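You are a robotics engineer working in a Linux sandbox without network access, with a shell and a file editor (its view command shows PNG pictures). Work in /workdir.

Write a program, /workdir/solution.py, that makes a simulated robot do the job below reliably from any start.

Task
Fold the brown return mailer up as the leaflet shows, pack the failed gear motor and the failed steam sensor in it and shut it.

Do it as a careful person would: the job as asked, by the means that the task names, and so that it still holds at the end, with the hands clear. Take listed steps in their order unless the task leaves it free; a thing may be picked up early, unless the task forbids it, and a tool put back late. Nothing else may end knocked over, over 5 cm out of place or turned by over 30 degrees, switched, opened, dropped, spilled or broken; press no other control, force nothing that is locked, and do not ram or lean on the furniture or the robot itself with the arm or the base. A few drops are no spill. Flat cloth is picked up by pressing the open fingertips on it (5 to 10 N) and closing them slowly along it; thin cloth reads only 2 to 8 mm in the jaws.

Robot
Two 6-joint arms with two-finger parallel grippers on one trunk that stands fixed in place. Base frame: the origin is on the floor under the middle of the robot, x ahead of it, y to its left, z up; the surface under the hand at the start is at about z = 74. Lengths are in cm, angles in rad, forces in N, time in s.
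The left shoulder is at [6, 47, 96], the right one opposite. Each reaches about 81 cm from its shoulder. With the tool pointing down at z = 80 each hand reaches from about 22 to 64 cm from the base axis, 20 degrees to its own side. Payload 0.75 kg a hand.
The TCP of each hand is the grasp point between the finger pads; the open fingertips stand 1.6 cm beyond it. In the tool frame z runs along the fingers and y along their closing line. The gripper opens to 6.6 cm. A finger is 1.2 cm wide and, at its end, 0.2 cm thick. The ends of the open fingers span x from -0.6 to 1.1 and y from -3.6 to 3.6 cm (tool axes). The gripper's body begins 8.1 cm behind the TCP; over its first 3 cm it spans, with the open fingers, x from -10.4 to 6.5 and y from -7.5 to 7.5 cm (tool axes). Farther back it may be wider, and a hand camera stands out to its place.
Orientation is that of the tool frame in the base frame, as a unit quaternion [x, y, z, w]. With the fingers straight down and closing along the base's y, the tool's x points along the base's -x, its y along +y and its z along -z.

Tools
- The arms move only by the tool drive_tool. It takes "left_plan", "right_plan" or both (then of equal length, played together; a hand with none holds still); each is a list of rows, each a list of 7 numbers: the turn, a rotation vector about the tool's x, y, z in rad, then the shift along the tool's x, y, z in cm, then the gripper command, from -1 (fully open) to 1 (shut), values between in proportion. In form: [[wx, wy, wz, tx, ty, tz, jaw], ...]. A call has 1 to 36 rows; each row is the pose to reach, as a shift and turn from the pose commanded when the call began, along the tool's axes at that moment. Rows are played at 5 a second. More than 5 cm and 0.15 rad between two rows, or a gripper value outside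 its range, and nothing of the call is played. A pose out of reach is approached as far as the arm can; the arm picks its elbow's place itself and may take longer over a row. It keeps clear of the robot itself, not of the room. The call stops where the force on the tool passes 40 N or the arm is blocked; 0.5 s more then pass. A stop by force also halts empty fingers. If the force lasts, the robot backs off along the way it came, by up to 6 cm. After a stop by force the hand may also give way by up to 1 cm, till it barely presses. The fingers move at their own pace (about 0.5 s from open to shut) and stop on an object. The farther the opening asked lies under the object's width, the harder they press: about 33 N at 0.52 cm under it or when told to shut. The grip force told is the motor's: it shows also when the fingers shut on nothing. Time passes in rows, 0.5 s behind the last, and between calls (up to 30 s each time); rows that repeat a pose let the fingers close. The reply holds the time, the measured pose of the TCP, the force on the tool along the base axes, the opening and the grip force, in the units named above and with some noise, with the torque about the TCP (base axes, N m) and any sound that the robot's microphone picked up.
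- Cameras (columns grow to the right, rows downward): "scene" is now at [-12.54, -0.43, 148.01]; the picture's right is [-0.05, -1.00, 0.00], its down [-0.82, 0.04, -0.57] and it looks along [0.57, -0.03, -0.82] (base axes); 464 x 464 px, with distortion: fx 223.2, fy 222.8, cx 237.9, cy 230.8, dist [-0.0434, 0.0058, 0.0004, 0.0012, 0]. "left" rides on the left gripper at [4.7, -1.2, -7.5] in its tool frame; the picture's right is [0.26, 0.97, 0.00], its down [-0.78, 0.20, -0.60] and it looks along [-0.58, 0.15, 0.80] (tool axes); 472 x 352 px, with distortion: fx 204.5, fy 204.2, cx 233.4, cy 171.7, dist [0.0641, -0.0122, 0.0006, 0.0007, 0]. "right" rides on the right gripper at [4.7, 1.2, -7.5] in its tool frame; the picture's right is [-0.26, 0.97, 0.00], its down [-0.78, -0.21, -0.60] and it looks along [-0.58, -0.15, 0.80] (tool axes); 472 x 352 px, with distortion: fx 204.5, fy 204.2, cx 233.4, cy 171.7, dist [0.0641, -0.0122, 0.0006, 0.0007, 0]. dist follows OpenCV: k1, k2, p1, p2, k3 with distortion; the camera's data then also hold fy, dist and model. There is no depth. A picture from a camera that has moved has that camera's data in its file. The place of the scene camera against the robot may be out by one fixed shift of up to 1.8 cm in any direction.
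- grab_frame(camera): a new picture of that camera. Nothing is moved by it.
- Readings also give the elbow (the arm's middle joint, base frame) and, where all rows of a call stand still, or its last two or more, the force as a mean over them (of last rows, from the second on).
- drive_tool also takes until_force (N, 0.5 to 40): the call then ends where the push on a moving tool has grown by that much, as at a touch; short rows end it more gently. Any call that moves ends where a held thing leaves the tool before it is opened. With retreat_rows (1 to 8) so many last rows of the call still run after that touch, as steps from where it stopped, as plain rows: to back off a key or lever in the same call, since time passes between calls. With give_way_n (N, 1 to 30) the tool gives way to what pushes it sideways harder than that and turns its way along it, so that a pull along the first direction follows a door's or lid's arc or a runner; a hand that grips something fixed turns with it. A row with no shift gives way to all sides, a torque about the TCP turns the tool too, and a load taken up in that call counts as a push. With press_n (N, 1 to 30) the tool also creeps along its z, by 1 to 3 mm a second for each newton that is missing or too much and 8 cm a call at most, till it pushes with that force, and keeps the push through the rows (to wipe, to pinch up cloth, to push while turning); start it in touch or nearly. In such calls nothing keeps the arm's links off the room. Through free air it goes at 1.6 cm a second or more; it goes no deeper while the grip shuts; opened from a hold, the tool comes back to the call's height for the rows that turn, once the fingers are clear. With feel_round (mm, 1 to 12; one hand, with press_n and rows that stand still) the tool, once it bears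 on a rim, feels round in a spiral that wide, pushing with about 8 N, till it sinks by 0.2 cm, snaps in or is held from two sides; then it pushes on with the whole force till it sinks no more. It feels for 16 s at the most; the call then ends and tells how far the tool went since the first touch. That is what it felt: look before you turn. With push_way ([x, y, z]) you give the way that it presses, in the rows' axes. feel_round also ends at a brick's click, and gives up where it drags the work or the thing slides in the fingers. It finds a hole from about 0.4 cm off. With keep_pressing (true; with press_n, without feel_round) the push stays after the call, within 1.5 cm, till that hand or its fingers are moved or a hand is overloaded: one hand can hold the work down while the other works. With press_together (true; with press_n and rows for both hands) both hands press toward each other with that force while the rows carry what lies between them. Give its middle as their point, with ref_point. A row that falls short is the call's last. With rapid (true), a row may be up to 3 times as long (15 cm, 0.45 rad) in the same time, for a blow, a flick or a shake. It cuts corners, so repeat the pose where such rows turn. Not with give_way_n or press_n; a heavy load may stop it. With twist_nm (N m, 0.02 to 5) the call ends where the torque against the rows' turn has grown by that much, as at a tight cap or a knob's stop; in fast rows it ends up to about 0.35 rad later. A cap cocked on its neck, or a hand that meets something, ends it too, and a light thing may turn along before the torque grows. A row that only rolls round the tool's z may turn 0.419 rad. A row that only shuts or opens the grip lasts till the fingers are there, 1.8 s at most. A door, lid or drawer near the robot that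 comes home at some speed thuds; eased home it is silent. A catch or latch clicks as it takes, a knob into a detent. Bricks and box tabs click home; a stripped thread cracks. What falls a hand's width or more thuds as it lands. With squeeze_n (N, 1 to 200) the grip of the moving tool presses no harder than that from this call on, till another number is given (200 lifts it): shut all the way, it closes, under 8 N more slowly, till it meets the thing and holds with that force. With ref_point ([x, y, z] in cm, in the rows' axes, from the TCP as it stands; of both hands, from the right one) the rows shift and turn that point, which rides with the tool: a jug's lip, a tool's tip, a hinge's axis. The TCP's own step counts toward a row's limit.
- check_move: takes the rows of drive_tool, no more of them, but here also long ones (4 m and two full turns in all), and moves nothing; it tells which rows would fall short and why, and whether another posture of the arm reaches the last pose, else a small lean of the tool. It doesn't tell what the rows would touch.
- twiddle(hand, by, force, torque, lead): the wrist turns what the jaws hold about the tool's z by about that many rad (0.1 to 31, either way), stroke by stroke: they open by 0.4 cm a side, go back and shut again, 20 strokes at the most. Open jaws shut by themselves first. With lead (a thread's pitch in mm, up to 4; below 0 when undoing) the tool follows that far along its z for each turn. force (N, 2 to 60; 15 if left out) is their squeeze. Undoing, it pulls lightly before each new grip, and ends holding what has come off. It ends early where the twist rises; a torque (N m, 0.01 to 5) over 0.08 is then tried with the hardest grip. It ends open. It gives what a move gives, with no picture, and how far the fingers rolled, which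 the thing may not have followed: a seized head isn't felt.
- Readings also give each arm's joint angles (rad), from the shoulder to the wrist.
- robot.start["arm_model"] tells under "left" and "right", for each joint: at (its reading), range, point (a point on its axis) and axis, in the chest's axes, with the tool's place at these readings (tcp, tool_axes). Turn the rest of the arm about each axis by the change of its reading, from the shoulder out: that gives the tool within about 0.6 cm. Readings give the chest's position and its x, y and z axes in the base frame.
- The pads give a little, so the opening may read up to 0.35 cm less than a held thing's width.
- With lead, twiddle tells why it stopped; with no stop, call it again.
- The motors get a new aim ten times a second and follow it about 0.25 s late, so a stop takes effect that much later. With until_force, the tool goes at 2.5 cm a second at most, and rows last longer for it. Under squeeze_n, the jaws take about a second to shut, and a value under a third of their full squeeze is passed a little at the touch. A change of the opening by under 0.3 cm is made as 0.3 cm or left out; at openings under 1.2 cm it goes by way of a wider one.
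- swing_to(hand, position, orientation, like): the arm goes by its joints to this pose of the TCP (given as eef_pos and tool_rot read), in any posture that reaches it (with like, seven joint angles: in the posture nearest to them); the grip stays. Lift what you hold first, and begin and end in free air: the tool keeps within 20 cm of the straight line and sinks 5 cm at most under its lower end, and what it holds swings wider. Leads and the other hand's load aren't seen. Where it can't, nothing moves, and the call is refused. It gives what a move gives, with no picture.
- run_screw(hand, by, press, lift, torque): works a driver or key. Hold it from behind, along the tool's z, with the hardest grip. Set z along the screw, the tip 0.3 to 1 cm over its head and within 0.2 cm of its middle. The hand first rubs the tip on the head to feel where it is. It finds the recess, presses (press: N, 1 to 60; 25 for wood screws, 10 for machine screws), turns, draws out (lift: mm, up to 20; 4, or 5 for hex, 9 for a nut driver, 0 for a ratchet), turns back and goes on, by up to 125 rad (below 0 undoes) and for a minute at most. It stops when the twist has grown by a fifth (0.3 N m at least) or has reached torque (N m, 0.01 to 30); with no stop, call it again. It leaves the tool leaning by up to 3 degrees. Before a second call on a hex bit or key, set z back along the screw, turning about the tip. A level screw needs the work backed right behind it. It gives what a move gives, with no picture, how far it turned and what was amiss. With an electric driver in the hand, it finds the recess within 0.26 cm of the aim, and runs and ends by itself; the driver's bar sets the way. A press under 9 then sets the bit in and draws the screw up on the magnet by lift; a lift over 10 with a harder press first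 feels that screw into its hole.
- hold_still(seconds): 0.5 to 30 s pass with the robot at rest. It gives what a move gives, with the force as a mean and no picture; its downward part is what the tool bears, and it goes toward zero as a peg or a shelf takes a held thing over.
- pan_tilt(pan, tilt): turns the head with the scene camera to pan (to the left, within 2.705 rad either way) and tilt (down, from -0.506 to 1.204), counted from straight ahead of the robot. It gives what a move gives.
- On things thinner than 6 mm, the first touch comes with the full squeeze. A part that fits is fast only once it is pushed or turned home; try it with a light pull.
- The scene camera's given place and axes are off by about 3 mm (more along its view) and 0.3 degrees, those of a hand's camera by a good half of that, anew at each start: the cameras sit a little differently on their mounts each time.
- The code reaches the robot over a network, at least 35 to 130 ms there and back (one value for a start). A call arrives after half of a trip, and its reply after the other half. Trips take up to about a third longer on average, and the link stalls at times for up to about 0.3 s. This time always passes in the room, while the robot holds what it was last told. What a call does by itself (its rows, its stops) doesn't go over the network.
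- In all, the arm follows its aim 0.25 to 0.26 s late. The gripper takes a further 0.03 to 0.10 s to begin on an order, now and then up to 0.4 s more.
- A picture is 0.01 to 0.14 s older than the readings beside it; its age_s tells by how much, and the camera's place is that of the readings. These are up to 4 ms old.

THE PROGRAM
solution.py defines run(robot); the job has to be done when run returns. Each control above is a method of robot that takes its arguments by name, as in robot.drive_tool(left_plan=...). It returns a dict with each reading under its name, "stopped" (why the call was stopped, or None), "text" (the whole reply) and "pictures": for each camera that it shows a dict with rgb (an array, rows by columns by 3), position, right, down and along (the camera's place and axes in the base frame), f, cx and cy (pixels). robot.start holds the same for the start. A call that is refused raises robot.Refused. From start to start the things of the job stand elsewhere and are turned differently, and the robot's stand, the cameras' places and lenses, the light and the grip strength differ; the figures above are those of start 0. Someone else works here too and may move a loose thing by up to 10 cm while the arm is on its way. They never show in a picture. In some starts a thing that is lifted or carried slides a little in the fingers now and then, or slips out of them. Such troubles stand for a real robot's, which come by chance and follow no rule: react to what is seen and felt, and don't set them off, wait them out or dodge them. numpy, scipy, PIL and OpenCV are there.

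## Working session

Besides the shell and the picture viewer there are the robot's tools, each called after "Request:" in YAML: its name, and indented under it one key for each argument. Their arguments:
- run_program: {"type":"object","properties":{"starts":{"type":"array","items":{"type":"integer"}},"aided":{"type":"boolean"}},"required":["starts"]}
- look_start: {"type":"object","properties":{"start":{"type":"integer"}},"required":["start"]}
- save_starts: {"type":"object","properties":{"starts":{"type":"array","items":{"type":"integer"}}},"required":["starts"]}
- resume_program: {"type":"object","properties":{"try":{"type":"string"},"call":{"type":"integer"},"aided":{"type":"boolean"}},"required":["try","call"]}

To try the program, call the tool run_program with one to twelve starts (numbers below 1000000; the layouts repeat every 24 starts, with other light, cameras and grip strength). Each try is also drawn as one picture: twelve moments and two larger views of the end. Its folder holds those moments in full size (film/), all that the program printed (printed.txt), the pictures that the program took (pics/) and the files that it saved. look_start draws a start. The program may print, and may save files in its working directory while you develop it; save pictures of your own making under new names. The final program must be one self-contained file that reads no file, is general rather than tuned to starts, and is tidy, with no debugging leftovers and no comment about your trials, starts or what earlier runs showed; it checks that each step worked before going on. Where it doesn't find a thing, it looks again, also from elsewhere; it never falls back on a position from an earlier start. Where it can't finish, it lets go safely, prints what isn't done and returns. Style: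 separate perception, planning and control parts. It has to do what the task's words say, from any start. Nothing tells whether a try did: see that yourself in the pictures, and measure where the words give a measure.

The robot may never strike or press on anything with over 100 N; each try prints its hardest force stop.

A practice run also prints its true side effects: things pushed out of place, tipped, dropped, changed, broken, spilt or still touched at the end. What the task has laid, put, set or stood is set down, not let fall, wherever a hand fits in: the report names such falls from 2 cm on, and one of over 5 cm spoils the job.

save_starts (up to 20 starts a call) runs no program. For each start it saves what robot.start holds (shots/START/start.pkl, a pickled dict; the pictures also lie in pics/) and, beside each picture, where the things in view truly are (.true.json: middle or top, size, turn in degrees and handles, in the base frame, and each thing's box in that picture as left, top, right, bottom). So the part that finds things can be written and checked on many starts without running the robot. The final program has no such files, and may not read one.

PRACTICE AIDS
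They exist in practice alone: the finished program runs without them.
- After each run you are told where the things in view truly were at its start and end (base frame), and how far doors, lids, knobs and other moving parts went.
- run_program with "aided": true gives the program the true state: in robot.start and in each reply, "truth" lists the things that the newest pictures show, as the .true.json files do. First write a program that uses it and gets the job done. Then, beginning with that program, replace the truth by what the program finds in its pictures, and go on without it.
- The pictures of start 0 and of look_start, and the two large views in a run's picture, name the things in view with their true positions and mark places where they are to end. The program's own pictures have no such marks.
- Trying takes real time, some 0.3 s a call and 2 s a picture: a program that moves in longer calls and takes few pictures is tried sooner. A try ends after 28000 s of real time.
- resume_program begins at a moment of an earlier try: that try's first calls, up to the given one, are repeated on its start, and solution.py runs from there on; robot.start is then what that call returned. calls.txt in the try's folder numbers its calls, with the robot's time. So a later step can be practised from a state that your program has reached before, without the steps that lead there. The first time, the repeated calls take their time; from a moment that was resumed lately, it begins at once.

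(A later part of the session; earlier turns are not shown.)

Request:
run_program:
  starts: [86]
  aided: true

```text
start 86: the program ran to its end; ended at 604 s after 462 calls; force stops 0; side effects: none; picture: runs/103_start86/film.png
truly, at the start (base frame, cm): brown return mailer middle [35.9, -1.8, 74.1], turned -69.0 degrees; failed gear motor middle [41.8, 29.2, 74.9], turned -141.0 degrees; brown return mailer inside top [36.2, -1.6, 74.3], turned -69.0 degrees; failed steam sensor middle [39.4, -28.2, 74.9], turned -93.0 degrees; brown return mailer left outer wall middle [31.8, 8.7, 74.1], turned to -0.0 degrees (shut 90.0, open 0.0); brown return mailer left wall top middle [30.7, 11.8, 74.1], turned to -0.0 degrees (shut 90.0, open 0.0); brown return mailer right front ear middle [32.3, -14.0, 74.1], turned to -0.0 degrees (shut 90.0, open 0.0); brown return mailer left back ear middle [39.4, 10.4, 74.1], turned to 0.0 degrees (shut 90.0, open 0.0); brown return mailer left inner wall middle [29.6, 14.7, 74.1], turned to -0.0 degrees (shut 90.0, open 0.0); brown return mailer right outer wall middle [39.9, -12.3, 74.1], turned to -0.0 degrees (shut 90.0, open 0.0); brown return mailer right wall top middle [41.0, -15.3, 74.1], turned to -0.0 degrees (shut 90.0, open 0.0); brown return mailer front wall middle [28.6, -4.5, 74.1], turned to 0.0 degrees (shut 90.0, open 0.0); brown return mailer left front ear middle [25.1, 5.0, 74.1], turned to -0.0 degrees (shut 90.0, open 0.0); brown return mailer right inner wall middle [42.1, -18.2, 74.1], turned to -0.0 degrees (shut 90.0, open 0.0); brown return mailer back wall middle [43.2, 1.0, 74.1], turned to -0.0 degrees (shut 90.0, open 0.0); brown return mailer left lid wing middle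 [47.0, 12.4, 74.1], turned to 0.0 degrees (shut 90.0, open 0.0)
truly, at the end (base frame, cm): brown return mailer left wall top middle [36.2, 8.6, 80.0], turned to 80.4 degrees (shut 90.0, open 0.0); brown return mailer right wall top middle [35.7, -7.5, 80.0], turned to 79.7 degrees (shut 90.0, open 0.0); brown return mailer left outer wall middle [36.2, 8.9, 77.1], turned to 89.6 degrees (shut 90.0, open 0.0); brown return mailer right outer wall middle [35.6, -7.8, 77.1], turned to 89.6 degrees (shut 90.0, open 0.0); brown return mailer left inner wall middle [36.2, 8.2, 77.2], turned to 98.8 degrees (shut 90.0, open 0.0); brown return mailer left lid wing middle [36.3, 7.5, 77.6], turned to 96.2 degrees (shut 90.0, open 0.0); brown return mailer right inner wall middle [35.7, -7.1, 77.3], turned to 99.4 degrees (shut 90.0, open 0.0); brown return mailer right lid wing middle [35.8, -6.2, 77.7], turned to 103.3 degrees (shut 90.0, open 0.0); brown return mailer lid middle [35.9, 0.6, 79.7], turned to 91.5 degrees (shut 90.0, open 0.0); brown return mailer front wall middle [31.0, 0.7, 77.0], turned to 89.1 degrees (shut 90.0, open 0.0); brown return mailer back wall middle [40.8, 0.4, 77.1], turned to 91.3 degrees (shut 90.0, open 0.0); leaflet middle [71.9, -2.3, 87.3], turned -85.0 degrees
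truly, parts that move: brown return mailer left outer wall turns from 90 (shut) to 0 (open) degrees: -0 at the start, -0 to 90.5 on the way, 89.6 at the end; brown return mailer left wall top turns from 90 (shut) to 0 (open) degrees: -0 at the start, -0 to 99.5 on the way, 80.4 at the end; brown return mailer right front ear turns from 90 (shut) to 0 (open) degrees: -0 at the start, -16.6 to 172 on the way, 89.4 at the end; brown return mailer left back ear turns from 90 (shut) to 0 (open) degrees: 0 at the start, -23.9 to 172 on the way, 89.4 at the end; brown return mailer left inner wall turns from 90 (shut) to 0 (open) degrees: -0 at the start, -0 to 108.9 on the way, 98.8 at the end; brown return mailer right outer wall turns from 90 (shut) to 0 (open) degrees: -0 at the start, -0 to 90.8 on the way, 89.6 at the end; brown return mailer right wall top turns from 90 (shut) to 0 (open) degrees: -0 at the start, -0 to 87.2 on the way, 79.7 at the end; brown return mailer front wall turns from 90 (shut) to 0 (open) degrees: 0 at the start, 0 to 144 on the way, 89.1 at the end
ALL DONE (resume call 461) t=604
```

```bash
cd /workdir && dev/build; W=150 dev/lg 103 "LOOK|CAL|##|!!" | grep -v "click"
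```

```text
1908 lines; long: []
--- /workdir/runs/103_start86
CAL [0.91] off [-0.05  0.31 -0.  ] d[0.   0.   0.05] -0.1  scene [-0.16 -0.27 -0.53] [ 0.88  0.34 -0.35 -2.38  0.11 -0.91] [ 0.36  0.66 -0.87  0.44  0
[64] LOOK fold_front_wall:216 lr 0.2s ag[0.92, 0.92] d[-0.07  0.02  0.19] -0.1  
[80] LOOK fold_front_wall:219 lr 0.2s ag[0.91, 0.9] d[-0.08  0.02  0.06] -0.1  
[99] LOOK fold_front_wall:226 l 0.1s ag[0.92] d[0.02 0.04 0.03] -0.5  
[109] LOOK fold_back_wall:249 l 0.1s ag[0.87] d[-0.02  0.    0.02] -0.5 F=71/75 lfe=-1/-5 rfe=0/-5 box[34.8, 2.2, 78.0] 27 t10
[114] LOOK fold_back_wall:254 l 0.3s ag[0.78, 0.78, 0.78] d[-0.03 -0.   -0.14] -0.2 lfe=-0/-5 rfe=0/-5 
[135] LOOK check_walls:276<fold_back_wall:273 lr 0.1s ag[0.85, 0.86] d[-0.08  0.    0.07] 0.4 lfe=-1/-5 
[140] LOOK take:68<fold_ear:288 lr 0.1s ag[0.87] d[-0.09 -0.01  0.09] 0.4 lfe=-1/-5 
[152] LOOK sweep:281<fold_ear:290 l 0.1s ag[0.85] d[ 0.04 -0.06 -0.04] 0.0 rfe=-0/-5 
[166] LOOK take:68<fold_ear:288 lr 0.1s ag[0.86] d[-0.06 -0.    0.14] 0.4 lfe=87/91 
[178] LOOK sweep:281<fold_ear:290 r 0.1s ag[0.87] d[ 0.01  0.01 -0.02] 0.3  
[192] LOOK take:68<fold_ear:288 lr 0.1s ag[0.89] d[-0.02 -0.03  0.12] 0.5 lfe=87/91 
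[206] LOOK sweep:281<fold_ear:290 l 0.1s ag[0.92] d[-0.03 -0.02 -0.02] 0.3  
[220] LOOK take:68<fold_ear:288 lr 0.1s ag[0.91] d[-0.03  0.01  0.14] 0.2 lfe=87/91 
[230] LOOK sweep:281<fold_ear:290 r 0.1s ag[0.94] d[-0.07 -0.09  0.05] 0.1  
[242] LOOK measure:353<roll_side_wall:359 r 0.1s ag[0.96, 0.96] d[-0.01  0.01  0.08] 0.0 rt=-4/-0 
[252] LOOK raise_side_wall:308<roll_side_wall:362  0.1s ag[0.77, 0.89] d[ 0.07  0.03 -0.04] -0.4 rt=-3/28 ri=2/8 
[271] LOOK measure:353<roll_side_wall:368 r 0.1s ag[0.94, 0.98] d[ 0.12  0.04 -0.28] 0.2 L=3/10 rfe=78/89 rbe=79/89 rt=69/80 
[280] LOOK take:68<roll_side_wall:357 lr 0.1s ag[0.98] d[-0.04  0.01  0.14] -0.1 lfe=87/91 rfe=82/89 rbe=82/89 
[290] LOOK measure:353<roll_side_wall:359 l 0.1s ag[0.88, 0.98] d[-0.06 -0.04  0.02] 0.2 lfe=87/91 lt=-4/0 
[299] LOOK raise_side_wall:308<roll_side_wall:362  0.1s ag[0.82, 0.91] d[ 0.19 -0.18 -0.04] -0.4 F=82/88 lt=-5/6 li=1/5 
  !! 306 double_side_wall:342<roll_side_wall:367 ['stopped in row 2 (left hand): the held thing left the tool; the commanded pose is now the measured 
[318] LOOK measure:353<roll_side_wall:368 l 0.1s ag[0.87, 0.99] d[-0.01 -0.   -0.11] -0.4 lfe=80/89 lbe=81/89 lt=66/80 
[343] LOOK put_in_box:454<pack:479 r 0.1s ag[0.99] d[ 0.02 -0.02  0.13] 0.2 lbe=80/89 
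[366] LOOK put_in_box:454<pack:479 l 0.1s ag[0.98] d[-0.06 -0.09  0.09] -0.1 rbe=81/89  sensor[36.7, -18.3, 76.6] 1 t0
[380] LOOK take:68<hold_by_wing:488 lr 0.1s ag[0.98] d[0.01 0.02 0.11] 0.0 lfe=80/89 
[390] LOOK sweep:281<hold_by_wing:490 r 0.1s ag[0.99] d[-0.02  0.17  0.15] 0.0 lfe=83/89 lbe=82/89 
[401] LOOK sweep:281<fold_wings:499 l 0.1s ag[0.97] d[ 0.03 -0.25 -0.  ] -0.1 rfe=83/89 rbe=82/89 
[410] LOOK fold_flap:509<shut_lid:587 l 0.1s ag[0.99] d[ 0.03  0.02 -0.03] 0.3 lbe=81/89 
[420] LOOK fold_flap:524<shut_lid:587 r 0.1s ag[0.91, 0.97] d[0.01 0.26 0.11] 0.6 lfe=83/89 lbe=82/89 rw=102/140 
[439] LOOK measure_lid:578<shut_lid:588 lr 0.2s ag[1.0, 0.99] d[-0.01 -0.03  0.06] -0.1 T=90/94 lw=92/96 rfe=82/89 rbe=82/89 
[444] LOOK measure_lid:579<shut_lid:588 lr 0.2s ag[0.97, 0.97] d[0.03 0.   0.09] 0.1 T=83/94 lbe=80/89 lw=92/96 
[455] LOOK measure_lid:578<shut_lid:590 lr 0.2s ag[0.99, 0.99] d[-0.01 -0.04  0.14] 0.1 L=82/92 lw=92/96 
[460] LOOK measure_lid:579<shut_lid:590 lr 0.2s ag[0.98, 0.97] d[ 0.06 -0.24  0.03] -0.4 T=83/88 lw=92/96 lt=88/80 rbe=82/89 
## ALL DONE (resume call 461) t=604
```

```bash
cd /workdir && dev/build && cp -r src tmp/src_104 && cp solution.py tmp/solution_104.py && grep -n "#" solution.py | grep -v "# ----" | head -20; grep -n "open(\|pickle\|truth\|/workdir" solution.py
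```

```text
1908 lines; long: []
36:# Geometry
114:# Models. The mailer's frame has its origin under the middle of the floor panel, X to the right and Y towards the lid.
280:# Perception
669:# Planning. Poses are given in the frame of a panel, with X mirrored for the left hand so that it points to that hand.
752:EDGE_CLAMP_OPENING = 5.85  # any narrower, and the inner fingertip could get caught in the crease
754:FLAP_STOP = 116  # where the tuck flap meets the wings
755:LID_TUCKED = 64  # the lid stays further down than this only while its flap is behind the front wall
757:# Places (x, y, heading) on the table where the right arm has room for each kind of work.
764:# The front corner (x, z) of the robot's base, and the x beyond which other things stand on the table.
1069:# Control
1277:# The job
```

Request:
run_program:
  starts: [98,99,100,101,102,103,104,105,106,107,108,109]

```text
start 98: the program ran to its end; ended at 562 s after 420 calls; force stops 0; side effects: none; picture: runs/104_start98/film.png
truly, at the start (base frame, cm): brown return mailer middle [39.8, -1.9, 74.1], turned -121.0 degrees; failed gear motor middle [48.8, 31.7, 74.9], turned 27.0 degrees; brown return mailer inside top [40.2, -2.1, 74.3], turned -121.0 degrees; failed steam sensor middle [36.8, -23.9, 74.9], turned -167.0 degrees; brown return mailer right back ear middle [41.2, -14.5, 74.1], turned to 0.0 degrees (shut 90.0, open 0.0); brown return mailer right wall top middle [32.3, -14.3, 74.1], turned to -0.0 degrees (shut 90.0, open 0.0); brown return mailer left front ear middle [38.5, 10.7, 74.1], turned to -0.0 degrees (shut 90.0, open 0.0); brown return mailer right inner wall middle [30.7, -17.0, 74.1], turned to -0.0 degrees (shut 90.0, open 0.0); brown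 return mailer right outer wall middle [34.0, -11.5, 74.1], turned to -0.0 degrees (shut 90.0, open 0.0); brown return mailer right lid wing middle [48.2, -17.9, 74.1], turned to 0.0 degrees (shut 90.0, open 0.0); brown return mailer left inner wall middle [48.9, 13.2, 74.1], turned to -0.0 degrees (shut 90.0, open 0.0); brown return mailer left wall top middle [47.3, 10.5, 74.1], turned to -0.0 degrees (shut 90.0, open 0.0); brown return mailer left outer wall middle [45.6, 7.7, 74.1], turned to -0.0 degrees (shut 90.0, open 0.0); brown return mailer right front ear middle [28.1, -6.6, 74.1], turned to -0.0 degrees (shut 90.0, open 0.0); brown return mailer back wall middle [46.5, -5.9, 74.1], turned to -0.0 degrees (shut 90.0, open 0.0); brown return mailer front wall middle [33.2, 2.1, 74.1], turned to 0.0 degrees (shut 90.0, open 0.0)
truly, at the end (base frame, cm): brown return mailer left wall top middle [36.7, 8.4, 80.0], turned to 82.8 degrees (shut 90.0, open 0.0); brown return mailer right wall top middle [35.4, -7.6, 80.0], turned to 82.4 degrees (shut 90.0, open 0.0); brown return mailer left outer wall middle [36.7, 8.7, 77.1], turned to 89.6 degrees (shut 90.0, open 0.0); brown return mailer right outer wall middle [35.3, -7.9, 77.1], turned to 89.6 degrees (shut 90.0, open 0.0); brown return mailer left inner wall middle [36.6, 8.0, 77.2], turned to 96.5 degrees (shut 90.0, open 0.0); brown return mailer left lid wing middle [36.7, 7.3, 77.6], turned to 96.4 degrees (shut 90.0, open 0.0); brown return mailer right inner wall middle [35.4, -7.2, 77.2], turned to 96.8 degrees (shut 90.0, open 0.0); brown return mailer right lid wing middle [35.6, -6.3, 77.7], turned to 103.3 degrees (shut 90.0, open 0.0); brown return mailer lid middle [36.0, 0.4, 79.7],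 turned to 91.5 degrees (shut 90.0, open 0.0); brown return mailer back wall middle [40.8, 0.0, 77.1], turned to 91.3 degrees (shut 90.0, open 0.0); brown return mailer front wall middle [31.1, 0.8, 77.0], turned to 89.1 degrees (shut 90.0, open 0.0)
truly, parts that move: brown return mailer right back ear turns from 90 (shut) to 0 (open) degrees: 0 at the start, -25.5 to 172 on the way, 89.4 at the end; brown return mailer right wall top turns from 90 (shut) to 0 (open) degrees: -0 at the start, -0.1 to 89.4 on the way, 82.4 at the end; brown return mailer left front ear turns from 90 (shut) to 0 (open) degrees: -0 at the start, -18 to 172 on the way, 89.4 at the end; brown return mailer right inner wall turns from 90 (shut) to 0 (open) degrees: -0 at the start, -0 to 103.2 on the way, 96.8 at the end; brown return mailer right outer wall turns from 90 (shut) to 0 (open) degrees: -0 at the start, -0 to 90.5 on the way, 89.6 at the end; brown return mailer right lid wing turns from 90 (shut) to 0 (open) degrees: 0 at the start, 0 to 172 on the way, 103.3 at the end; brown return mailer left inner wall turns from 90 (shut) to 0 (open) degrees: -0 at the start, -0 to 108.2 on the way, 96.5 at the end; brown return mailer left wall top turns from 90 (shut) to 0 (open) degrees: -0 at the start, -0 to 99.5 on the way, 82.8 at the end
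The mailer is packed and shut.

start 99: the program ran to its end; ended at 549 s after 418 calls; force stops 0; side effects: none; picture: runs/104_start99/film.png
truly, at the start (base frame, cm): brown return mailer middle [37.6, 2.0, 74.1], turned -122.0 degrees; failed gear motor middle [35.9, 37.6, 74.9], turned 150.0 degrees; brown return mailer inside top [38.0, 1.8, 74.3], turned -122.0 degrees; failed steam sensor middle [46.6, -24.3, 74.9], turned 0.0 degrees; brown return mailer left front ear middle [36.4, 14.6, 74.1], turned to -0.0 degrees (shut 90.0, open 0.0); brown return mailer left wall top middle [45.2, 14.3, 74.1], turned to -0.0 degrees (shut 90.0, open 0.0); brown return mailer left outer wall middle [43.5, 11.5, 74.1], turned to -0.0 degrees (shut 90.0, open 0.0); brown return mailer left inner wall middle [46.9, 17.0, 74.1], turned to -0.0 degrees (shut 90.0, open 0.0); brown return mailer right outer wall middle [31.7, -7.6, 74.1], turned to -0.0 degrees (shut 90.0, open 0.0); brown return mailer front wall middle [31.0, 6.0, 74.1], turned to 0.0 degrees (shut 90.0, open 0.0); brown return mailer right wall top middle [30.0, -10.4, 74.1], turned to -0.0 degrees (shut 90.0, open 0.0); brown return mailer right back ear middle [38.8, -10.7, 74.1], turned to 0.0 degrees (shut 90.0, open 0.0); brown return mailer right inner wall middle [28.4, -13.0, 74.1], turned to -0.0 degrees (shut 90.0, open 0.0); brown return mailer left back ear middle [49.4, 6.6, 74.1], turned to 0.0 degrees (shut 90.0, open 0.0); brown return mailer right front ear middle [25.8, -2.6, 74.1], turned to -0.0 degrees (shut 90.0, open 0.0); brown return mailer back wall middle [44.3, -2.1, 74.1], turned to -0.0 degrees (shut 90.0, open 0.0)
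truly, at the end (base frame, cm): brown return mailer left wall top middle [38.2, 8.9, 80.0], turned to 80.3 degrees (shut 90.0, open 0.0); brown return mailer right wall top middle [36.6, -7.1, 80.0], turned to 80.9 degrees (shut 90.0, open 0.0); brown return mailer right outer wall middle [36.5, -7.4, 77.1], turned to 89.6 degrees (shut 90.0, open 0.0); brown return mailer left outer wall middle [38.2, 9.2, 77.1], turned to 89.6 degrees (shut 90.0, open 0.0); brown return mailer right inner wall middle [36.6, -6.7, 77.2], turned to 98.3 degrees (shut 90.0, open 0.0); brown return mailer left inner wall middle [38.2, 8.5, 77.2], turned to 98.9 degrees (shut 90.0, open 0.0); brown return mailer left lid wing middle [38.2, 7.8, 77.6], turned to 96.3 degrees (shut 90.0, open 0.0); brown return mailer right lid wing middle [36.8, -5.8, 77.7], turned to 103.3 degrees (shut 90.0, open 0.0); brown return mailer lid middle [37.4, 0.9, 79.7], turned to 91.5 degrees (shut 90.0, open 0.0); brown return mailer front wall middle [32.5, 1.4, 77.0], turned to 89.1 degrees (shut 90.0, open 0.0); brown return mailer back wall middle [42.2, 0.4, 77.1], turned to 91.3 degrees (shut 90.0, open 0.0); leaflet middle [72.4, 3.2, 87.3], turned -86.0 degrees
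truly, parts that move: brown return mailer left front ear turns from 90 (shut) to 0 (open) degrees: -0 at the start, -18 to 172 on the way, 89.4 at the end; brown return mailer left wall top turns from 90 (shut) to 0 (open) degrees: -0 at the start, -0 to 99.5 on the way, 80.3 at the end; brown return mailer left outer wall turns from 90 (shut) to 0 (open) degrees: -0 at the start, -0 to 90.5 on the way, 89.6 at the end; brown return mailer left inner wall turns from 90 (shut) to 0 (open) degrees: -0 at the start, -0 to 100.1 on the way, 98.9 at the end; brown return mailer right outer wall turns from 90 (shut) to 0 (open) degrees: -0 at the start, -0 to 90.5 on the way, 89.6 at the end; brown return mailer front wall turns from 90 (shut) to 0 (open) degrees: 0 at the start, 0 to 144.5 on the way, 89.1 at the end; brown return mailer right wall top turns from 90 (shut) to 0 (open) degrees: -0 at the start, -0 to 91.1 on the way, 80.9 at the end; brown return mailer right back ear turns from 90 (shut) to 0 (open) degrees: 0 at the start, -26 to 172 on the way, 89.4 at the end
Could not pack the steam sensor: the steam sensor is no longer where it was.
The mailer is packed and shut.

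start 100: the program ran to its end; ended at 570 s after 431 calls; force stops 0; side effects: none; picture: runs/104_start100/film.png
truly, at the start (base frame, cm): brown return mailer middle [35.3, -12.4, 74.1], turned -109.0 degrees; failed gear motor middle [52.3, 30.8, 74.9], turned 99.0 degrees; brown return mailer inside top [35.7, -12.5, 74.3], turned -109.0 degrees; failed steam sensor middle [49.6, -34.3, 74.9], turned -114.0 degrees; brown return mailer right lid wing middle [46.9, -26.2, 74.1], turned to 0.0 degrees (shut 90.0, open 0.0); brown return mailer right back ear middle [39.3, -24.5, 74.1], turned to 0.0 degrees (shut 90.0, open 0.0); brown return mailer left inner wall middle [41.1, 4.3, 74.1], turned to -0.0 degrees (shut 90.0, open 0.0); brown return mailer left wall top middle [40.0, 1.3, 74.1], turned to -0.0 degrees (shut 90.0, open 0.0); brown return mailer left front ear middle [31.4, -0.4, 74.1], turned to -0.0 degrees (shut 90.0, open 0.0); brown return mailer lid middle [50.0, -17.4, 74.1], turned to -0.0 degrees (shut 90.0, open 0.0); brown return mailer back wall middle [42.7, -14.9, 74.1], turned to -0.0 degrees (shut 90.0, open 0.0); brown return mailer left outer wall middle [39.0, -1.8, 74.1], turned to -0.0 degrees (shut 90.0, open 0.0); brown return mailer right outer wall middle [31.7, -23.1, 74.1], turned to -0.0 degrees (shut 90.0, open 0.0); brown return mailer right wall top middle [30.6, -26.1, 74.1], turned to -0.0 degrees (shut 90.0, open 0.0); brown return mailer tuck flap middle [56.8, -19.8, 74.1], turned to -0.0 degrees (shut 90.0, open 0.0); brown return mailer right inner wall middle [29.6, -29.1, 74.1], turned to -0.0 degrees (shut 90.0, open 0.0)
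truly, at the end (base frame, cm): brown return mailer left wall top middle [36.5, 9.0, 80.0], turned to 81.3 degrees (shut 90.0, open 0.0); brown return mailer right wall top middle [36.1, -7.1, 80.0], turned to 80.5 degrees (shut 90.0, open 0.0); brown return mailer left outer wall middle [36.5, 9.3, 77.1], turned to 89.6 degrees (shut 90.0, open 0.0); brown return mailer right outer wall middle [36.1, -7.4, 77.1], turned to 89.6 degrees (shut 90.0, open 0.0); brown return mailer left inner wall middle [36.5, 8.6, 77.2], turned to 98.0 degrees (shut 90.0, open 0.0); brown return mailer left lid wing middle [36.6, 7.9, 77.6], turned to 96.6 degrees (shut 90.0, open 0.0); brown return mailer right inner wall middle [36.1, -6.7, 77.2], turned to 98.7 degrees (shut 90.0, open 0.0); brown return mailer right lid wing middle [36.2, -5.8, 77.7], turned to 103.3 degrees (shut 90.0, open 0.0); brown return mailer lid middle [36.3, 1.0, 79.7], turned to 91.5 degrees (shut 90.0, open 0.0); brown return mailer front wall middle [31.4, 1.1, 77.0], turned to 89.1 degrees (shut 90.0, open 0.0); brown return mailer back wall middle [41.1, 0.8, 77.1], turned to 91.3 degrees (shut 90.0, open 0.0); leaflet middle [70.6, -18.4, 87.3], turned -101.0 degrees
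truly, parts that move: brown return mailer right lid wing turns from 90 (shut) to 0 (open) degrees: 0 at the start, 0 to 172 on the way, 103.3 at the end; brown return mailer right back ear turns from 90 (shut) to 0 (open) degrees: 0 at the start, -24.7 to 172 on the way, 89.4 at the end; brown return mailer left inner wall turns from 90 (shut) to 0 (open) degrees: -0 at the start, -0.1 to 99.7 on the way, 98 at the end; brown return mailer left wall top turns from 90 (shut) to 0 (open) degrees: -0 at the start, -0.2 to 99.4 on the way, 81.3 at the end; brown return mailer left front ear turns from 90 (shut) to 0 (open) degrees: -0 at the start, -18.8 to 172 on the way, 89.4 at the end; brown return mailer lid turns from 90 (shut) to 0 (open) degrees: -0 at the start, -8 to 91.5 on the way, 91.5 at the end; brown return mailer back wall turns from 90 (shut) to 0 (open) degrees: -0 at the start, -0 to 139.9 on the way, 91.3 at the end; brown return mailer left outer wall turns from 90 (shut) to 0 (open) degrees: -0 at the start, -0 to 90.4 on the way, 89.6 at the end
Could not pack the steam sensor: the steam sensor is no longer where it was.
The mailer is packed and shut.

start 101: the program ran to its end; ended at 560 s after 410 calls; force stops 0; side effects: none; picture: runs/104_start101/film.png
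truly, at the start (base frame, cm): brown return mailer middle [39.4, -3.0, 74.1], turned -120.0 degrees; failed gear motor middle [36.5, 29.2, 74.9], turned 106.0 degrees; brown return mailer inside top [39.7, -3.2, 74.3], turned -120.0 degrees; failed steam sensor middle [39.0, -26.2, 74.9], turned 38.0 degrees; brown return mailer left front ear middle [37.7, 9.6, 74.1], turned to -0.0 degrees (shut 90.0, open 0.0); brown return mailer front wall middle [32.6, 0.9, 74.1], turned to 0.0 degrees (shut 90.0, open 0.0); brown return mailer left outer wall middle [44.9, 6.8, 74.1], turned to -0.0 degrees (shut 90.0, open 0.0); brown return mailer left wall top middle [46.5, 9.6, 74.1], turned to -0.0 degrees (shut 90.0, open 0.0); brown return mailer right wall top middle [32.3, -15.6, 74.1], turned to -0.0 degrees (shut 90.0, open 0.0); brown return mailer right inner wall middle [30.7, -18.3, 74.1], turned to -0.0 degrees (shut 90.0, open 0.0); brown return mailer left inner wall middle [48.1, 12.4, 74.1], turned to -0.0 degrees (shut 90.0, open 0.0); brown return mailer right outer wall middle [33.8, -12.8, 74.1], turned to -0.0 degrees (shut 90.0, open 0.0); brown return mailer right front ear middle [27.8, -8.0, 74.1], turned to -0.0 degrees (shut 90.0, open 0.0); brown return mailer right back ear middle [41.1, -15.5, 74.1], turned to 0.0 degrees (shut 90.0, open 0.0); brown return mailer left back ear middle [51.0, 2.1, 74.1], turned to 0.0 degrees (shut 90.0, open 0.0); brown return mailer right lid wing middle [48.2, -18.7, 74.1], turned to 0.0 degrees (shut 90.0, open 0.0)
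truly, at the end (base frame, cm): brown return mailer left wall top middle [35.8, 9.0, 80.0], turned to 82.5 degrees (shut 90.0, open 0.0); brown return mailer right wall top middle [35.2, -7.1, 80.0], turned to 81.4 degrees (shut 90.0, open 0.0); brown return mailer left outer wall middle [35.9, 9.3, 77.1], turned to 89.6 degrees (shut 90.0, open 0.0); brown return mailer right outer wall middle [35.1, -7.4, 77.1], turned to 89.6 degrees (shut 90.0, open 0.0); brown return mailer left inner wall middle [35.8, 8.6, 77.2], turned to 96.7 degrees (shut 90.0, open 0.0); brown return mailer right inner wall middle [35.2, -6.7, 77.2], turned to 97.8 degrees (shut 90.0, open 0.0); brown return mailer left lid wing middle [35.9, 7.9, 77.6], turned to 96.7 degrees (shut 90.0, open 0.0); brown return mailer right lid wing middle [35.3, -5.8, 77.7], turned to 103.3 degrees (shut 90.0, open 0.0); brown return mailer lid middle [35.5, 0.9, 79.7], turned to 91.5 degrees (shut 90.0, open 0.0); brown return mailer front wall middle [30.6, 1.2, 77.0], turned to 89.1 degrees (shut 90.0, open 0.0); brown return mailer back wall middle [40.3, 0.7, 77.1], turned to 91.3 degrees (shut 90.0, open 0.0); leaflet middle [78.8, 11.8, 87.3], turned -97.0 degrees
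truly, parts that move: brown return mailer left front ear turns from 90 (shut) to 0 (open) degrees: -0 at the start, -17 to 172 on the way, 89.4 at the end; brown return mailer front wall turns from 90 (shut) to 0 (open) degrees: 0 at the start, 0 to 144.1 on the way, 89.1 at the end; brown return mailer left outer wall turns from 90 (shut) to 0 (open) degrees: -0 at the start, -0 to 90.4 on the way, 89.6 at the end; brown return mailer left wall top turns from 90 (shut) to 0 (open) degrees: -0 at the start, -0.1 to 99.5 on the way, 82.5 at the end; brown return mailer right wall top turns from 90 (shut) to 0 (open) degrees: -0 at the start, -0.1 to 90.8 on the way, 81.4 at the end; brown return mailer right inner wall turns from 90 (shut) to 0 (open) degrees: -0 at the start, -0 to 109.8 on the way, 97.8 at the end; brown return mailer left inner wall turns from 90 (shut) to 0 (open) degrees: -0 at the start, -0 to 101.3 on the way, 96.7 at the end; brown return mailer right outer wall turns from 90 (shut) to 0 (open) degrees: -0 at the start, -0 to 90.4 on the way, 89.6 at the end
The mailer is packed and shut.

start 102: the program ran to its end; ended at 604 s after 432 calls; force stops 0; side effects: none; picture: runs/104_start102/film.png
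truly, at the start (base frame, cm): brown return mailer middle [35.3, 1.1, 74.1], turned -74.0 degrees; failed gear motor middle [51.0, 27.5, 74.9], turned 116.0 degrees; brown return mailer inside top [35.7, 1.2, 74.3], turned -74.0 degrees; failed steam sensor middle [44.0, -25.7, 74.9], turned -152.0 degrees; brown return mailer right wall top middle [39.4, -12.8, 74.1], turned to -0.0 degrees (shut 90.0, open 0.0); brown return mailer right inner wall middle [40.3, -15.8, 74.1], turned to -0.0 degrees (shut 90.0, open 0.0); brown return mailer right outer wall middle [38.5, -9.7, 74.1], turned to -0.0 degrees (shut 90.0, open 0.0); brown return mailer right front ear middle [30.8, -10.7, 74.1], turned to -0.0 degrees (shut 90.0, open 0.0); brown return mailer right back ear middle [45.5, -6.4, 74.1], turned to 0.0 degrees (shut 90.0, open 0.0); brown return mailer left outer wall middle [32.2, 11.9, 74.1], turned to -0.0 degrees (shut 90.0, open 0.0); brown return mailer left wall top middle [31.3, 15.0, 74.1], turned to -0.0 degrees (shut 90.0, open 0.0); brown return mailer left inner wall middle [30.4, 18.1, 74.1], turned to -0.0 degrees (shut 90.0, open 0.0); brown return mailer right lid wing middle [52.8, -3.5, 74.1], turned to 0.0 degrees (shut 90.0, open 0.0); brown return mailer front wall middle [27.9, -1.0, 74.1], turned to 0.0 degrees (shut 90.0, open 0.0); brown return mailer left back ear middle [39.9, 13.0, 74.1], turned to 0.0 degrees (shut 90.0, open 0.0); brown return mailer back wall middle [42.8, 3.3, 74.1], turned to -0.0 degrees (shut 90.0, open 0.0)
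truly, at the end (base frame, cm): brown return mailer right wall top middle [36.9, -7.8, 80.0], turned to 79.3 degrees (shut 90.0, open 0.0); brown return mailer left wall top middle [37.4, 8.2, 80.0], turned to 80.7 degrees (shut 90.0, open 0.0); brown return mailer right outer wall middle [36.9, -8.2, 77.1], turned to 89.6 degrees (shut 90.0, open 0.0); brown return mailer left outer wall middle [37.4, 8.5, 77.1], turned to 89.6 degrees (shut 90.0, open 0.0); brown return mailer right inner wall middle [36.9, -7.5, 77.3], turned to 99.9 degrees (shut 90.0, open 0.0); brown return mailer left inner wall middle [37.4, 7.8, 77.2], turned to 98.5 degrees (shut 90.0, open 0.0); brown return mailer left lid wing middle [37.5, 7.1, 77.6], turned to 96.3 degrees (shut 90.0, open 0.0); brown return mailer lid middle [37.2, 0.2, 79.7], turned to 91.5 degrees (shut 90.0, open 0.0); brown return mailer front wall middle [32.2, 0.3, 77.0], turned to 89.1 degrees (shut 90.0, open 0.0); brown return mailer back wall middle [42.0, 0.0, 77.1], turned to 91.3 degrees (shut 90.0, open 0.0)
truly, parts that move: brown return mailer right wall top turns from 90 (shut) to 0 (open) degrees: -0 at the start, -0 to 90.2 on the way, 79.3 at the end; brown return mailer right inner wall turns from 90 (shut) to 0 (open) degrees: -0 at the start, -0 to 112.2 on the way, 99.9 at the end; brown return mailer right outer wall turns from 90 (shut) to 0 (open) degrees: -0 at the start, -0 to 90.4 on the way, 89.6 at the end; brown return mailer right front ear turns from 90 (shut) to 0 (open) degrees: -0 at the start, -17.9 to 172 on the way, 89.4 at the end; brown return mailer right back ear turns from 90 (shut) to 0 (open) degrees: 0 at the start, -10.8 to 172 on the way, 89.4 at the end; brown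 return mailer left outer wall turns from 90 (shut) to 0 (open) degrees: -0 at the start, -0 to 90.4 on the way, 89.6 at the end; brown return mailer left wall top turns from 90 (shut) to 0 (open) degrees: -0 at the start, -0 to 99.6 on the way, 80.7 at the end; brown return mailer left inner wall turns from 90 (shut) to 0 (open) degrees: -0 at the start, -0 to 100.8 on the way, 98.5 at the end
Could not fold the front wall up: the front wall's edge did not come up.
The mailer is packed and shut.

start 103: the program ran to its end; ended at 572 s after 420 calls; force stops 0; side effects: none; picture: runs/104_start103/film.png
truly, at the start (base frame, cm): brown return mailer middle [36.1, -1.0, 74.1], turned -122.0 degrees; failed gear motor middle [38.6, 28.4, 74.9], turned -137.0 degrees; brown return mailer inside top [36.4, -1.2, 74.3], turned -122.0 degrees; failed steam sensor middle [52.6, -24.5, 74.9], turned 63.0 degrees; brown return mailer left front ear middle [35.0, 11.6, 74.1], turned to -0.0 degrees (shut 90.0, open 0.0); brown return mailer front wall middle [29.5, 3.1, 74.1], turned to 0.0 degrees (shut 90.0, open 0.0); brown return mailer left outer wall middle [42.1, 8.5, 74.1], turned to -0.0 degrees (shut 90.0, open 0.0); brown return mailer left wall top middle [43.8, 11.3, 74.1], turned to -0.0 degrees (shut 90.0, open 0.0); brown return mailer left inner wall middle [45.5, 13.9, 74.1], turned to -0.0 degrees (shut 90.0, open 0.0); brown return mailer left back ear middle [47.9, 3.5, 74.1], turned to 0.0 degrees (shut 90.0, open 0.0); brown return mailer right front ear middle [24.2, -5.5, 74.1], turned to -0.0 degrees (shut 90.0, open 0.0); brown return mailer back wall middle [42.7, -5.2, 74.1], turned to -0.0 degrees (shut 90.0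, open 0.0); brown return mailer right outer wall middle [30.1, -10.5, 74.1], turned to -0.0 degrees (shut 90.0, open 0.0); brown return mailer left lid wing middle [54.1, -1.4, 74.1], turned to 0.0 degrees (shut 90.0, open 0.0); brown return mailer right wall top middle [28.3, -13.3, 74.1], turned to -0.0 degrees (shut 90.0, open 0.0); brown return mailer right back ear middle [37.1, -13.6, 74.1], turned to 0.0 degrees (shut 90.0, open 0.0)
truly, at the end (base frame, cm): brown return mailer right wall top middle [36.5, -8.2, 80.0], turned to 80.1 degrees (shut 90.0, open 0.0); brown return mailer left wall top middle [35.9, 7.8, 80.0], turned to 85.3 degrees (shut 90.0, open 0.0); brown return mailer right outer wall middle [36.5, -8.5, 77.1], turned to 89.6 degrees (shut 90.0, open 0.0); brown return mailer left outer wall middle [35.9, 8.2, 77.1], turned to 89.5 degrees (shut 90.0, open 0.0); brown return mailer right inner wall middle [36.5, -7.8, 77.2], turned to 99.1 degrees (shut 90.0, open 0.0); brown return mailer left inner wall middle [35.9, 7.5, 77.2], turned to 93.9 degrees (shut 90.0, open 0.0); brown return mailer left lid wing middle [36.0, 6.8, 77.6], turned to 96.8 degrees (shut 90.0, open 0.0); brown return mailer right lid wing middle [36.6, -6.9, 77.7], turned to 103.3 degrees (shut 90.0, open 0.0); brown return mailer lid middle [36.2, -0.2, 79.7], turned to 91.5 degrees (shut 90.0, open 0.0); brown return mailer front wall middle [31.2, -0.4, 77.0], turned to 89.1 degrees (shut 90.0, open 0.0); brown return mailer back wall middle [41.0, 0.0, 77.1], turned to 91.3 degrees (shut 90.0, open 0.0); leaflet middle [74.1, 8.0, 87.3], turned -94.0 degrees
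truly, parts that move: brown return mailer left front ear turns from 90 (shut) to 0 (open) degrees: -0 at the start, -19.3 to 172 on the way, 89.4 at the end; brown return mailer front wall turns from 90 (shut) to 0 (open) degrees: 0 at the start, 0 to 145 on the way, 89.1 at the end; brown return mailer left outer wall turns from 90 (shut) to 0 (open) degrees: -0 at the start, -0 to 90.4 on the way, 89.5 at the end; brown return mailer left wall top turns from 90 (shut) to 0 (open) degrees: -0 at the start, -0 to 99.4 on the way, 85.3 at the end; brown return mailer left inner wall turns from 90 (shut) to 0 (open) degrees: -0 at the start, -0.1 to 108 on the way, 93.9 at the end; brown return mailer left back ear turns from 90 (shut) to 0 (open) degrees: 0 at the start, -6.8 to 172 on the way, 89.4 at the end; brown return mailer right front ear turns from 90 (shut) to 0 (open) degrees: -0 at the start, -19.3 to 172 on the way, 89.4 at the end; brown return mailer back wall turns from 90 (shut) to 0 (open) degrees: -0 at the start, -0 to 139.3 on the way, 91.3 at the end
The mailer is packed and shut.

start 104: the program ran to its end; ended at 556 s after 420 calls; force stops 0; side effects: none; picture: runs/104_start104/film.png
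truly, at the start (base frame, cm): brown return mailer middle [38.1, -0.3, 74.1], turned -117.0 degrees; failed gear motor middle [45.2, 25.7, 74.9], turned -54.0 degrees; brown return mailer inside top [38.4, -0.5, 74.3], turned -117.0 degrees; failed steam sensor middle [30.3, -29.9, 74.9], turned -142.0 degrees; brown return mailer right back ear middle [40.3, -12.8, 74.1], turned to 0.0 degrees (shut 90.0, open 0.0); brown return mailer right outer wall middle [32.9, -10.3, 74.1], turned to -0.0 degrees (shut 90.0, open 0.0); brown return mailer right wall top middle [31.4, -13.2, 74.1], turned to -0.0 degrees (shut 90.0, open 0.0); brown return mailer right lid wing middle [47.6, -15.6, 74.1], turned to 0.0 degrees (shut 90.0, open 0.0); brown return mailer right inner wall middle [30.0, -16.0, 74.1], turned to -0.0 degrees (shut 90.0, open 0.0); brown return mailer back wall middle [45.0, -3.9, 74.1], turned to -0.0 degrees (shut 90.0, open 0.0); brown return mailer lid middle [51.8, -7.4, 74.1], turned to -0.0 degrees (shut 90.0, open 0.0); brown return mailer right front ear middle [26.7, -5.8, 74.1], turned to -0.0 degrees (shut 90.0, open 0.0); brown return mailer front wall middle [31.2, 3.3, 74.1], turned to -0.0 degrees (shut 90.0, open 0.0); brown return mailer tuck flap middle [58.3, -10.7, 74.2], turned to -0.0 degrees (shut 90.0, open 0.0); brown return mailer left back ear middle [49.5, 5.2, 74.1], turned to 0.0 degrees (shut 90.0, open 0.0); brown return mailer left front ear middle [35.9, 12.2, 74.1], turned to -0.0 degrees (shut 90.0, open 0.0)
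truly, at the end (base frame, cm): brown return mailer left wall top middle [36.3, 9.3, 80.0], turned to 81.2 degrees (shut 90.0, open 0.0); brown return mailer right wall top middle [35.2, -6.7, 80.0], turned to 81.6 degrees (shut 90.0, open 0.0); brown return mailer left outer wall middle [36.3, 9.7, 77.1], turned to 89.6 degrees (shut 90.0, open 0.0); brown return mailer right outer wall middle [35.2, -7.0, 77.1], turned to 89.6 degrees (shut 90.0, open 0.0); brown return mailer left inner wall middle [36.3, 9.0, 77.2], turned to 98.0 degrees (shut 90.0, open 0.0); brown return mailer left lid wing middle [36.4, 8.3, 77.6], turned to 96.6 degrees (shut 90.0, open 0.0); brown return mailer right inner wall middle [35.3, -6.3, 77.2], turned to 97.6 degrees (shut 90.0, open 0.0); brown return mailer right lid wing middle [35.4, -5.4, 77.7], turned to 103.3 degrees (shut 90.0, open 0.0); brown return mailer lid middle [35.8, 1.3, 79.7], turned to 91.5 degrees (shut 90.0, open 0.0); brown return mailer back wall middle [40.6, 1.0, 77.1], turned to 91.3 degrees (shut 90.0, open 0.0); brown return mailer front wall middle [30.8, 1.7, 77.0], turned to 89.1 degrees (shut 90.0, open 0.0); leaflet middle [72.5, 2.3, 87.3], turned -90.0 degrees
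truly, parts that move: brown return mailer right back ear turns from 90 (shut) to 0 (open) degrees: 0 at the start, -24.7 to 172 on the way, 89.4 at the end; brown return mailer right outer wall turns from 90 (shut) to 0 (open) degrees: -0 at the start, -0.1 to 90.5 on the way, 89.6 at the end; brown return mailer right wall top turns from 90 (shut) to 0 (open) degrees: -0 at the start, -0 to 94.8 on the way, 81.6 at the end; brown return mailer right lid wing turns from 90 (shut) to 0 (open) degrees: 0 at the start, 0 to 172 on the way, 103.3 at the end; brown return mailer right inner wall turns from 90 (shut) to 0 (open) degrees: -0 at the start, -0 to 110.7 on the way, 97.6 at the end; brown return mailer back wall turns from 90 (shut) to 0 (open) degrees: -0 at the start, -0 to 140.6 on the way, 91.3 at the end; brown return mailer lid turns from 90 (shut) to 0 (open) degrees: -0 at the start, -7.7 to 91.5 on the way, 91.5 at the end; brown return mailer right front ear turns from 90 (shut) to 0 (open) degrees: -0 at the start, -18.2 to 172 on the way, 89.4 at the end
The mailer is packed and shut.

start 105: the program ran to its end; ended at 555 s after 416 calls; force stops 0; side effects: none; picture: runs/104_start105/film.png
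truly, at the start (base frame, cm): brown return mailer middle [35.2, -12.4, 74.1], turned -105.0 degrees; failed gear motor middle [34.2, 28.9, 74.9], turned 94.0 degrees; brown return mailer inside top [35.6, -12.5, 74.3], turned -105.0 degrees; failed steam sensor middle [41.9, -31.8, 74.9], turned 62.0 degrees; brown return mailer left inner wall middle [39.7, 4.7, 74.1], turned to -0.0 degrees (shut 90.0, open 0.0); brown return mailer left wall top middle [38.9, 1.6, 74.1], turned to -0.0 degrees (shut 90.0, open 0.0); brown return mailer left front ear middle [30.4, -0.6, 74.1], turned to -0.0 degrees (shut 90.0, open 0.0); brown return mailer left outer wall middle [38.1, -1.5, 74.1], turned to -0.0 degrees (shut 90.0, open 0.0); brown return mailer right back ear middle [40.0, -24.1, 74.1], turned to 0.0 degrees (shut 90.0, open 0.0); brown return mailer right lid wing middle [47.7, -25.3, 74.1], turned to 0.0 degrees (shut 90.0, open 0.0); brown return mailer right outer wall middle [32.3, -23.2, 74.1], turned to -0.0 degrees (shut 90.0, open 0.0); brown return mailer right wall top middle [31.4, -26.4, 74.1], turned to -0.0 degrees (shut 90.0, open 0.0); brown return mailer back wall middle [42.7, -14.4, 74.1], turned to -0.0 degrees (shut 90.0, open 0.0); brown return mailer right inner wall middle [30.6, -29.4, 74.1], turned to -0.0 degrees (shut 90.0, open 0.0); brown return mailer left back ear middle [45.2, -4.6, 74.1], turned to 0.0 degrees (shut 90.0, open 0.0); brown return mailer lid middle [50.1, -16.4, 74.1], turned to -0.0 degrees (shut 90.0, open 0.0)
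truly, at the end (base frame, cm): brown return mailer left wall top middle [37.6, 9.0, 80.0], turned to 80.5 degrees (shut 90.0, open 0.0); brown return mailer right wall top middle [37.3, -7.0, 80.0], turned to 80.4 degrees (shut 90.0, open 0.0); brown return mailer left outer wall middle [37.6, 9.3, 77.1], turned to 89.6 degrees (shut 90.0, open 0.0); brown return mailer left inner wall middle [37.5, 8.6, 77.2], turned to 98.7 degrees (shut 90.0, open 0.0); brown return mailer left lid wing middle [37.7, 8.0, 77.6], turned to 96.3 degrees (shut 90.0, open 0.0); brown return mailer right outer wall middle [37.3, -7.4, 77.1], turned to 89.6 degrees (shut 90.0, open 0.0); brown return mailer right inner wall middle [37.3, -6.7, 77.2], turned to 98.8 degrees (shut 90.0, open 0.0); brown return mailer right lid wing middle [37.5, -5.7, 77.7], turned to 103.3 degrees (shut 90.0, open 0.0); brown return mailer lid middle [37.5, 1.0, 79.7], turned to 91.5 degrees (shut 90.0, open 0.0); brown return mailer front wall middle [32.5, 1.1, 77.0], turned to 89.1 degrees (shut 90.0, open 0.0); brown return mailer back wall middle [42.3, 0.9, 77.1], turned to 91.3 degrees (shut 90.0, open 0.0); leaflet middle [73.9, 6.0, 87.3], turned -99.0 degrees
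truly, parts that move: brown return mailer left inner wall turns from 90 (shut) to 0 (open) degrees: -0 at the start, -0 to 109 on the way, 98.7 at the end; brown return mailer left wall top turns from 90 (shut) to 0 (open) degrees: -0 at the start, -0 to 99.4 on the way, 80.5 at the end; brown return mailer left front ear turns from 90 (shut) to 0 (open) degrees: -0 at the start, -16.6 to 172 on the way, 89.4 at the end; brown return mailer left outer wall turns from 90 (shut) to 0 (open) degrees: -0 at the start, -0 to 90.4 on the way, 89.6 at the end; brown return mailer right back ear turns from 90 (shut) to 0 (open) degrees: 0 at the start, -25.1 to 172 on the way, 89.4 at the end; brown return mailer right lid wing turns from 90 (shut) to 0 (open) degrees: 0 at the start, 0 to 172 on the way, 103.3 at the end; brown return mailer right outer wall turns from 90 (shut) to 0 (open) degrees: -0 at the start, -0 to 90.5 on the way, 89.6 at the end; brown return mailer right wall top turns from 90 (shut) to 0 (open) degrees: -0 at the start, -0 to 87.9 on the way, 80.4 at the end
The mailer is packed and shut.

start 106: the program ran to its end; ended at 549 s after 419 calls; force stops 0; side effects: none; picture: runs/104_start106/film.png
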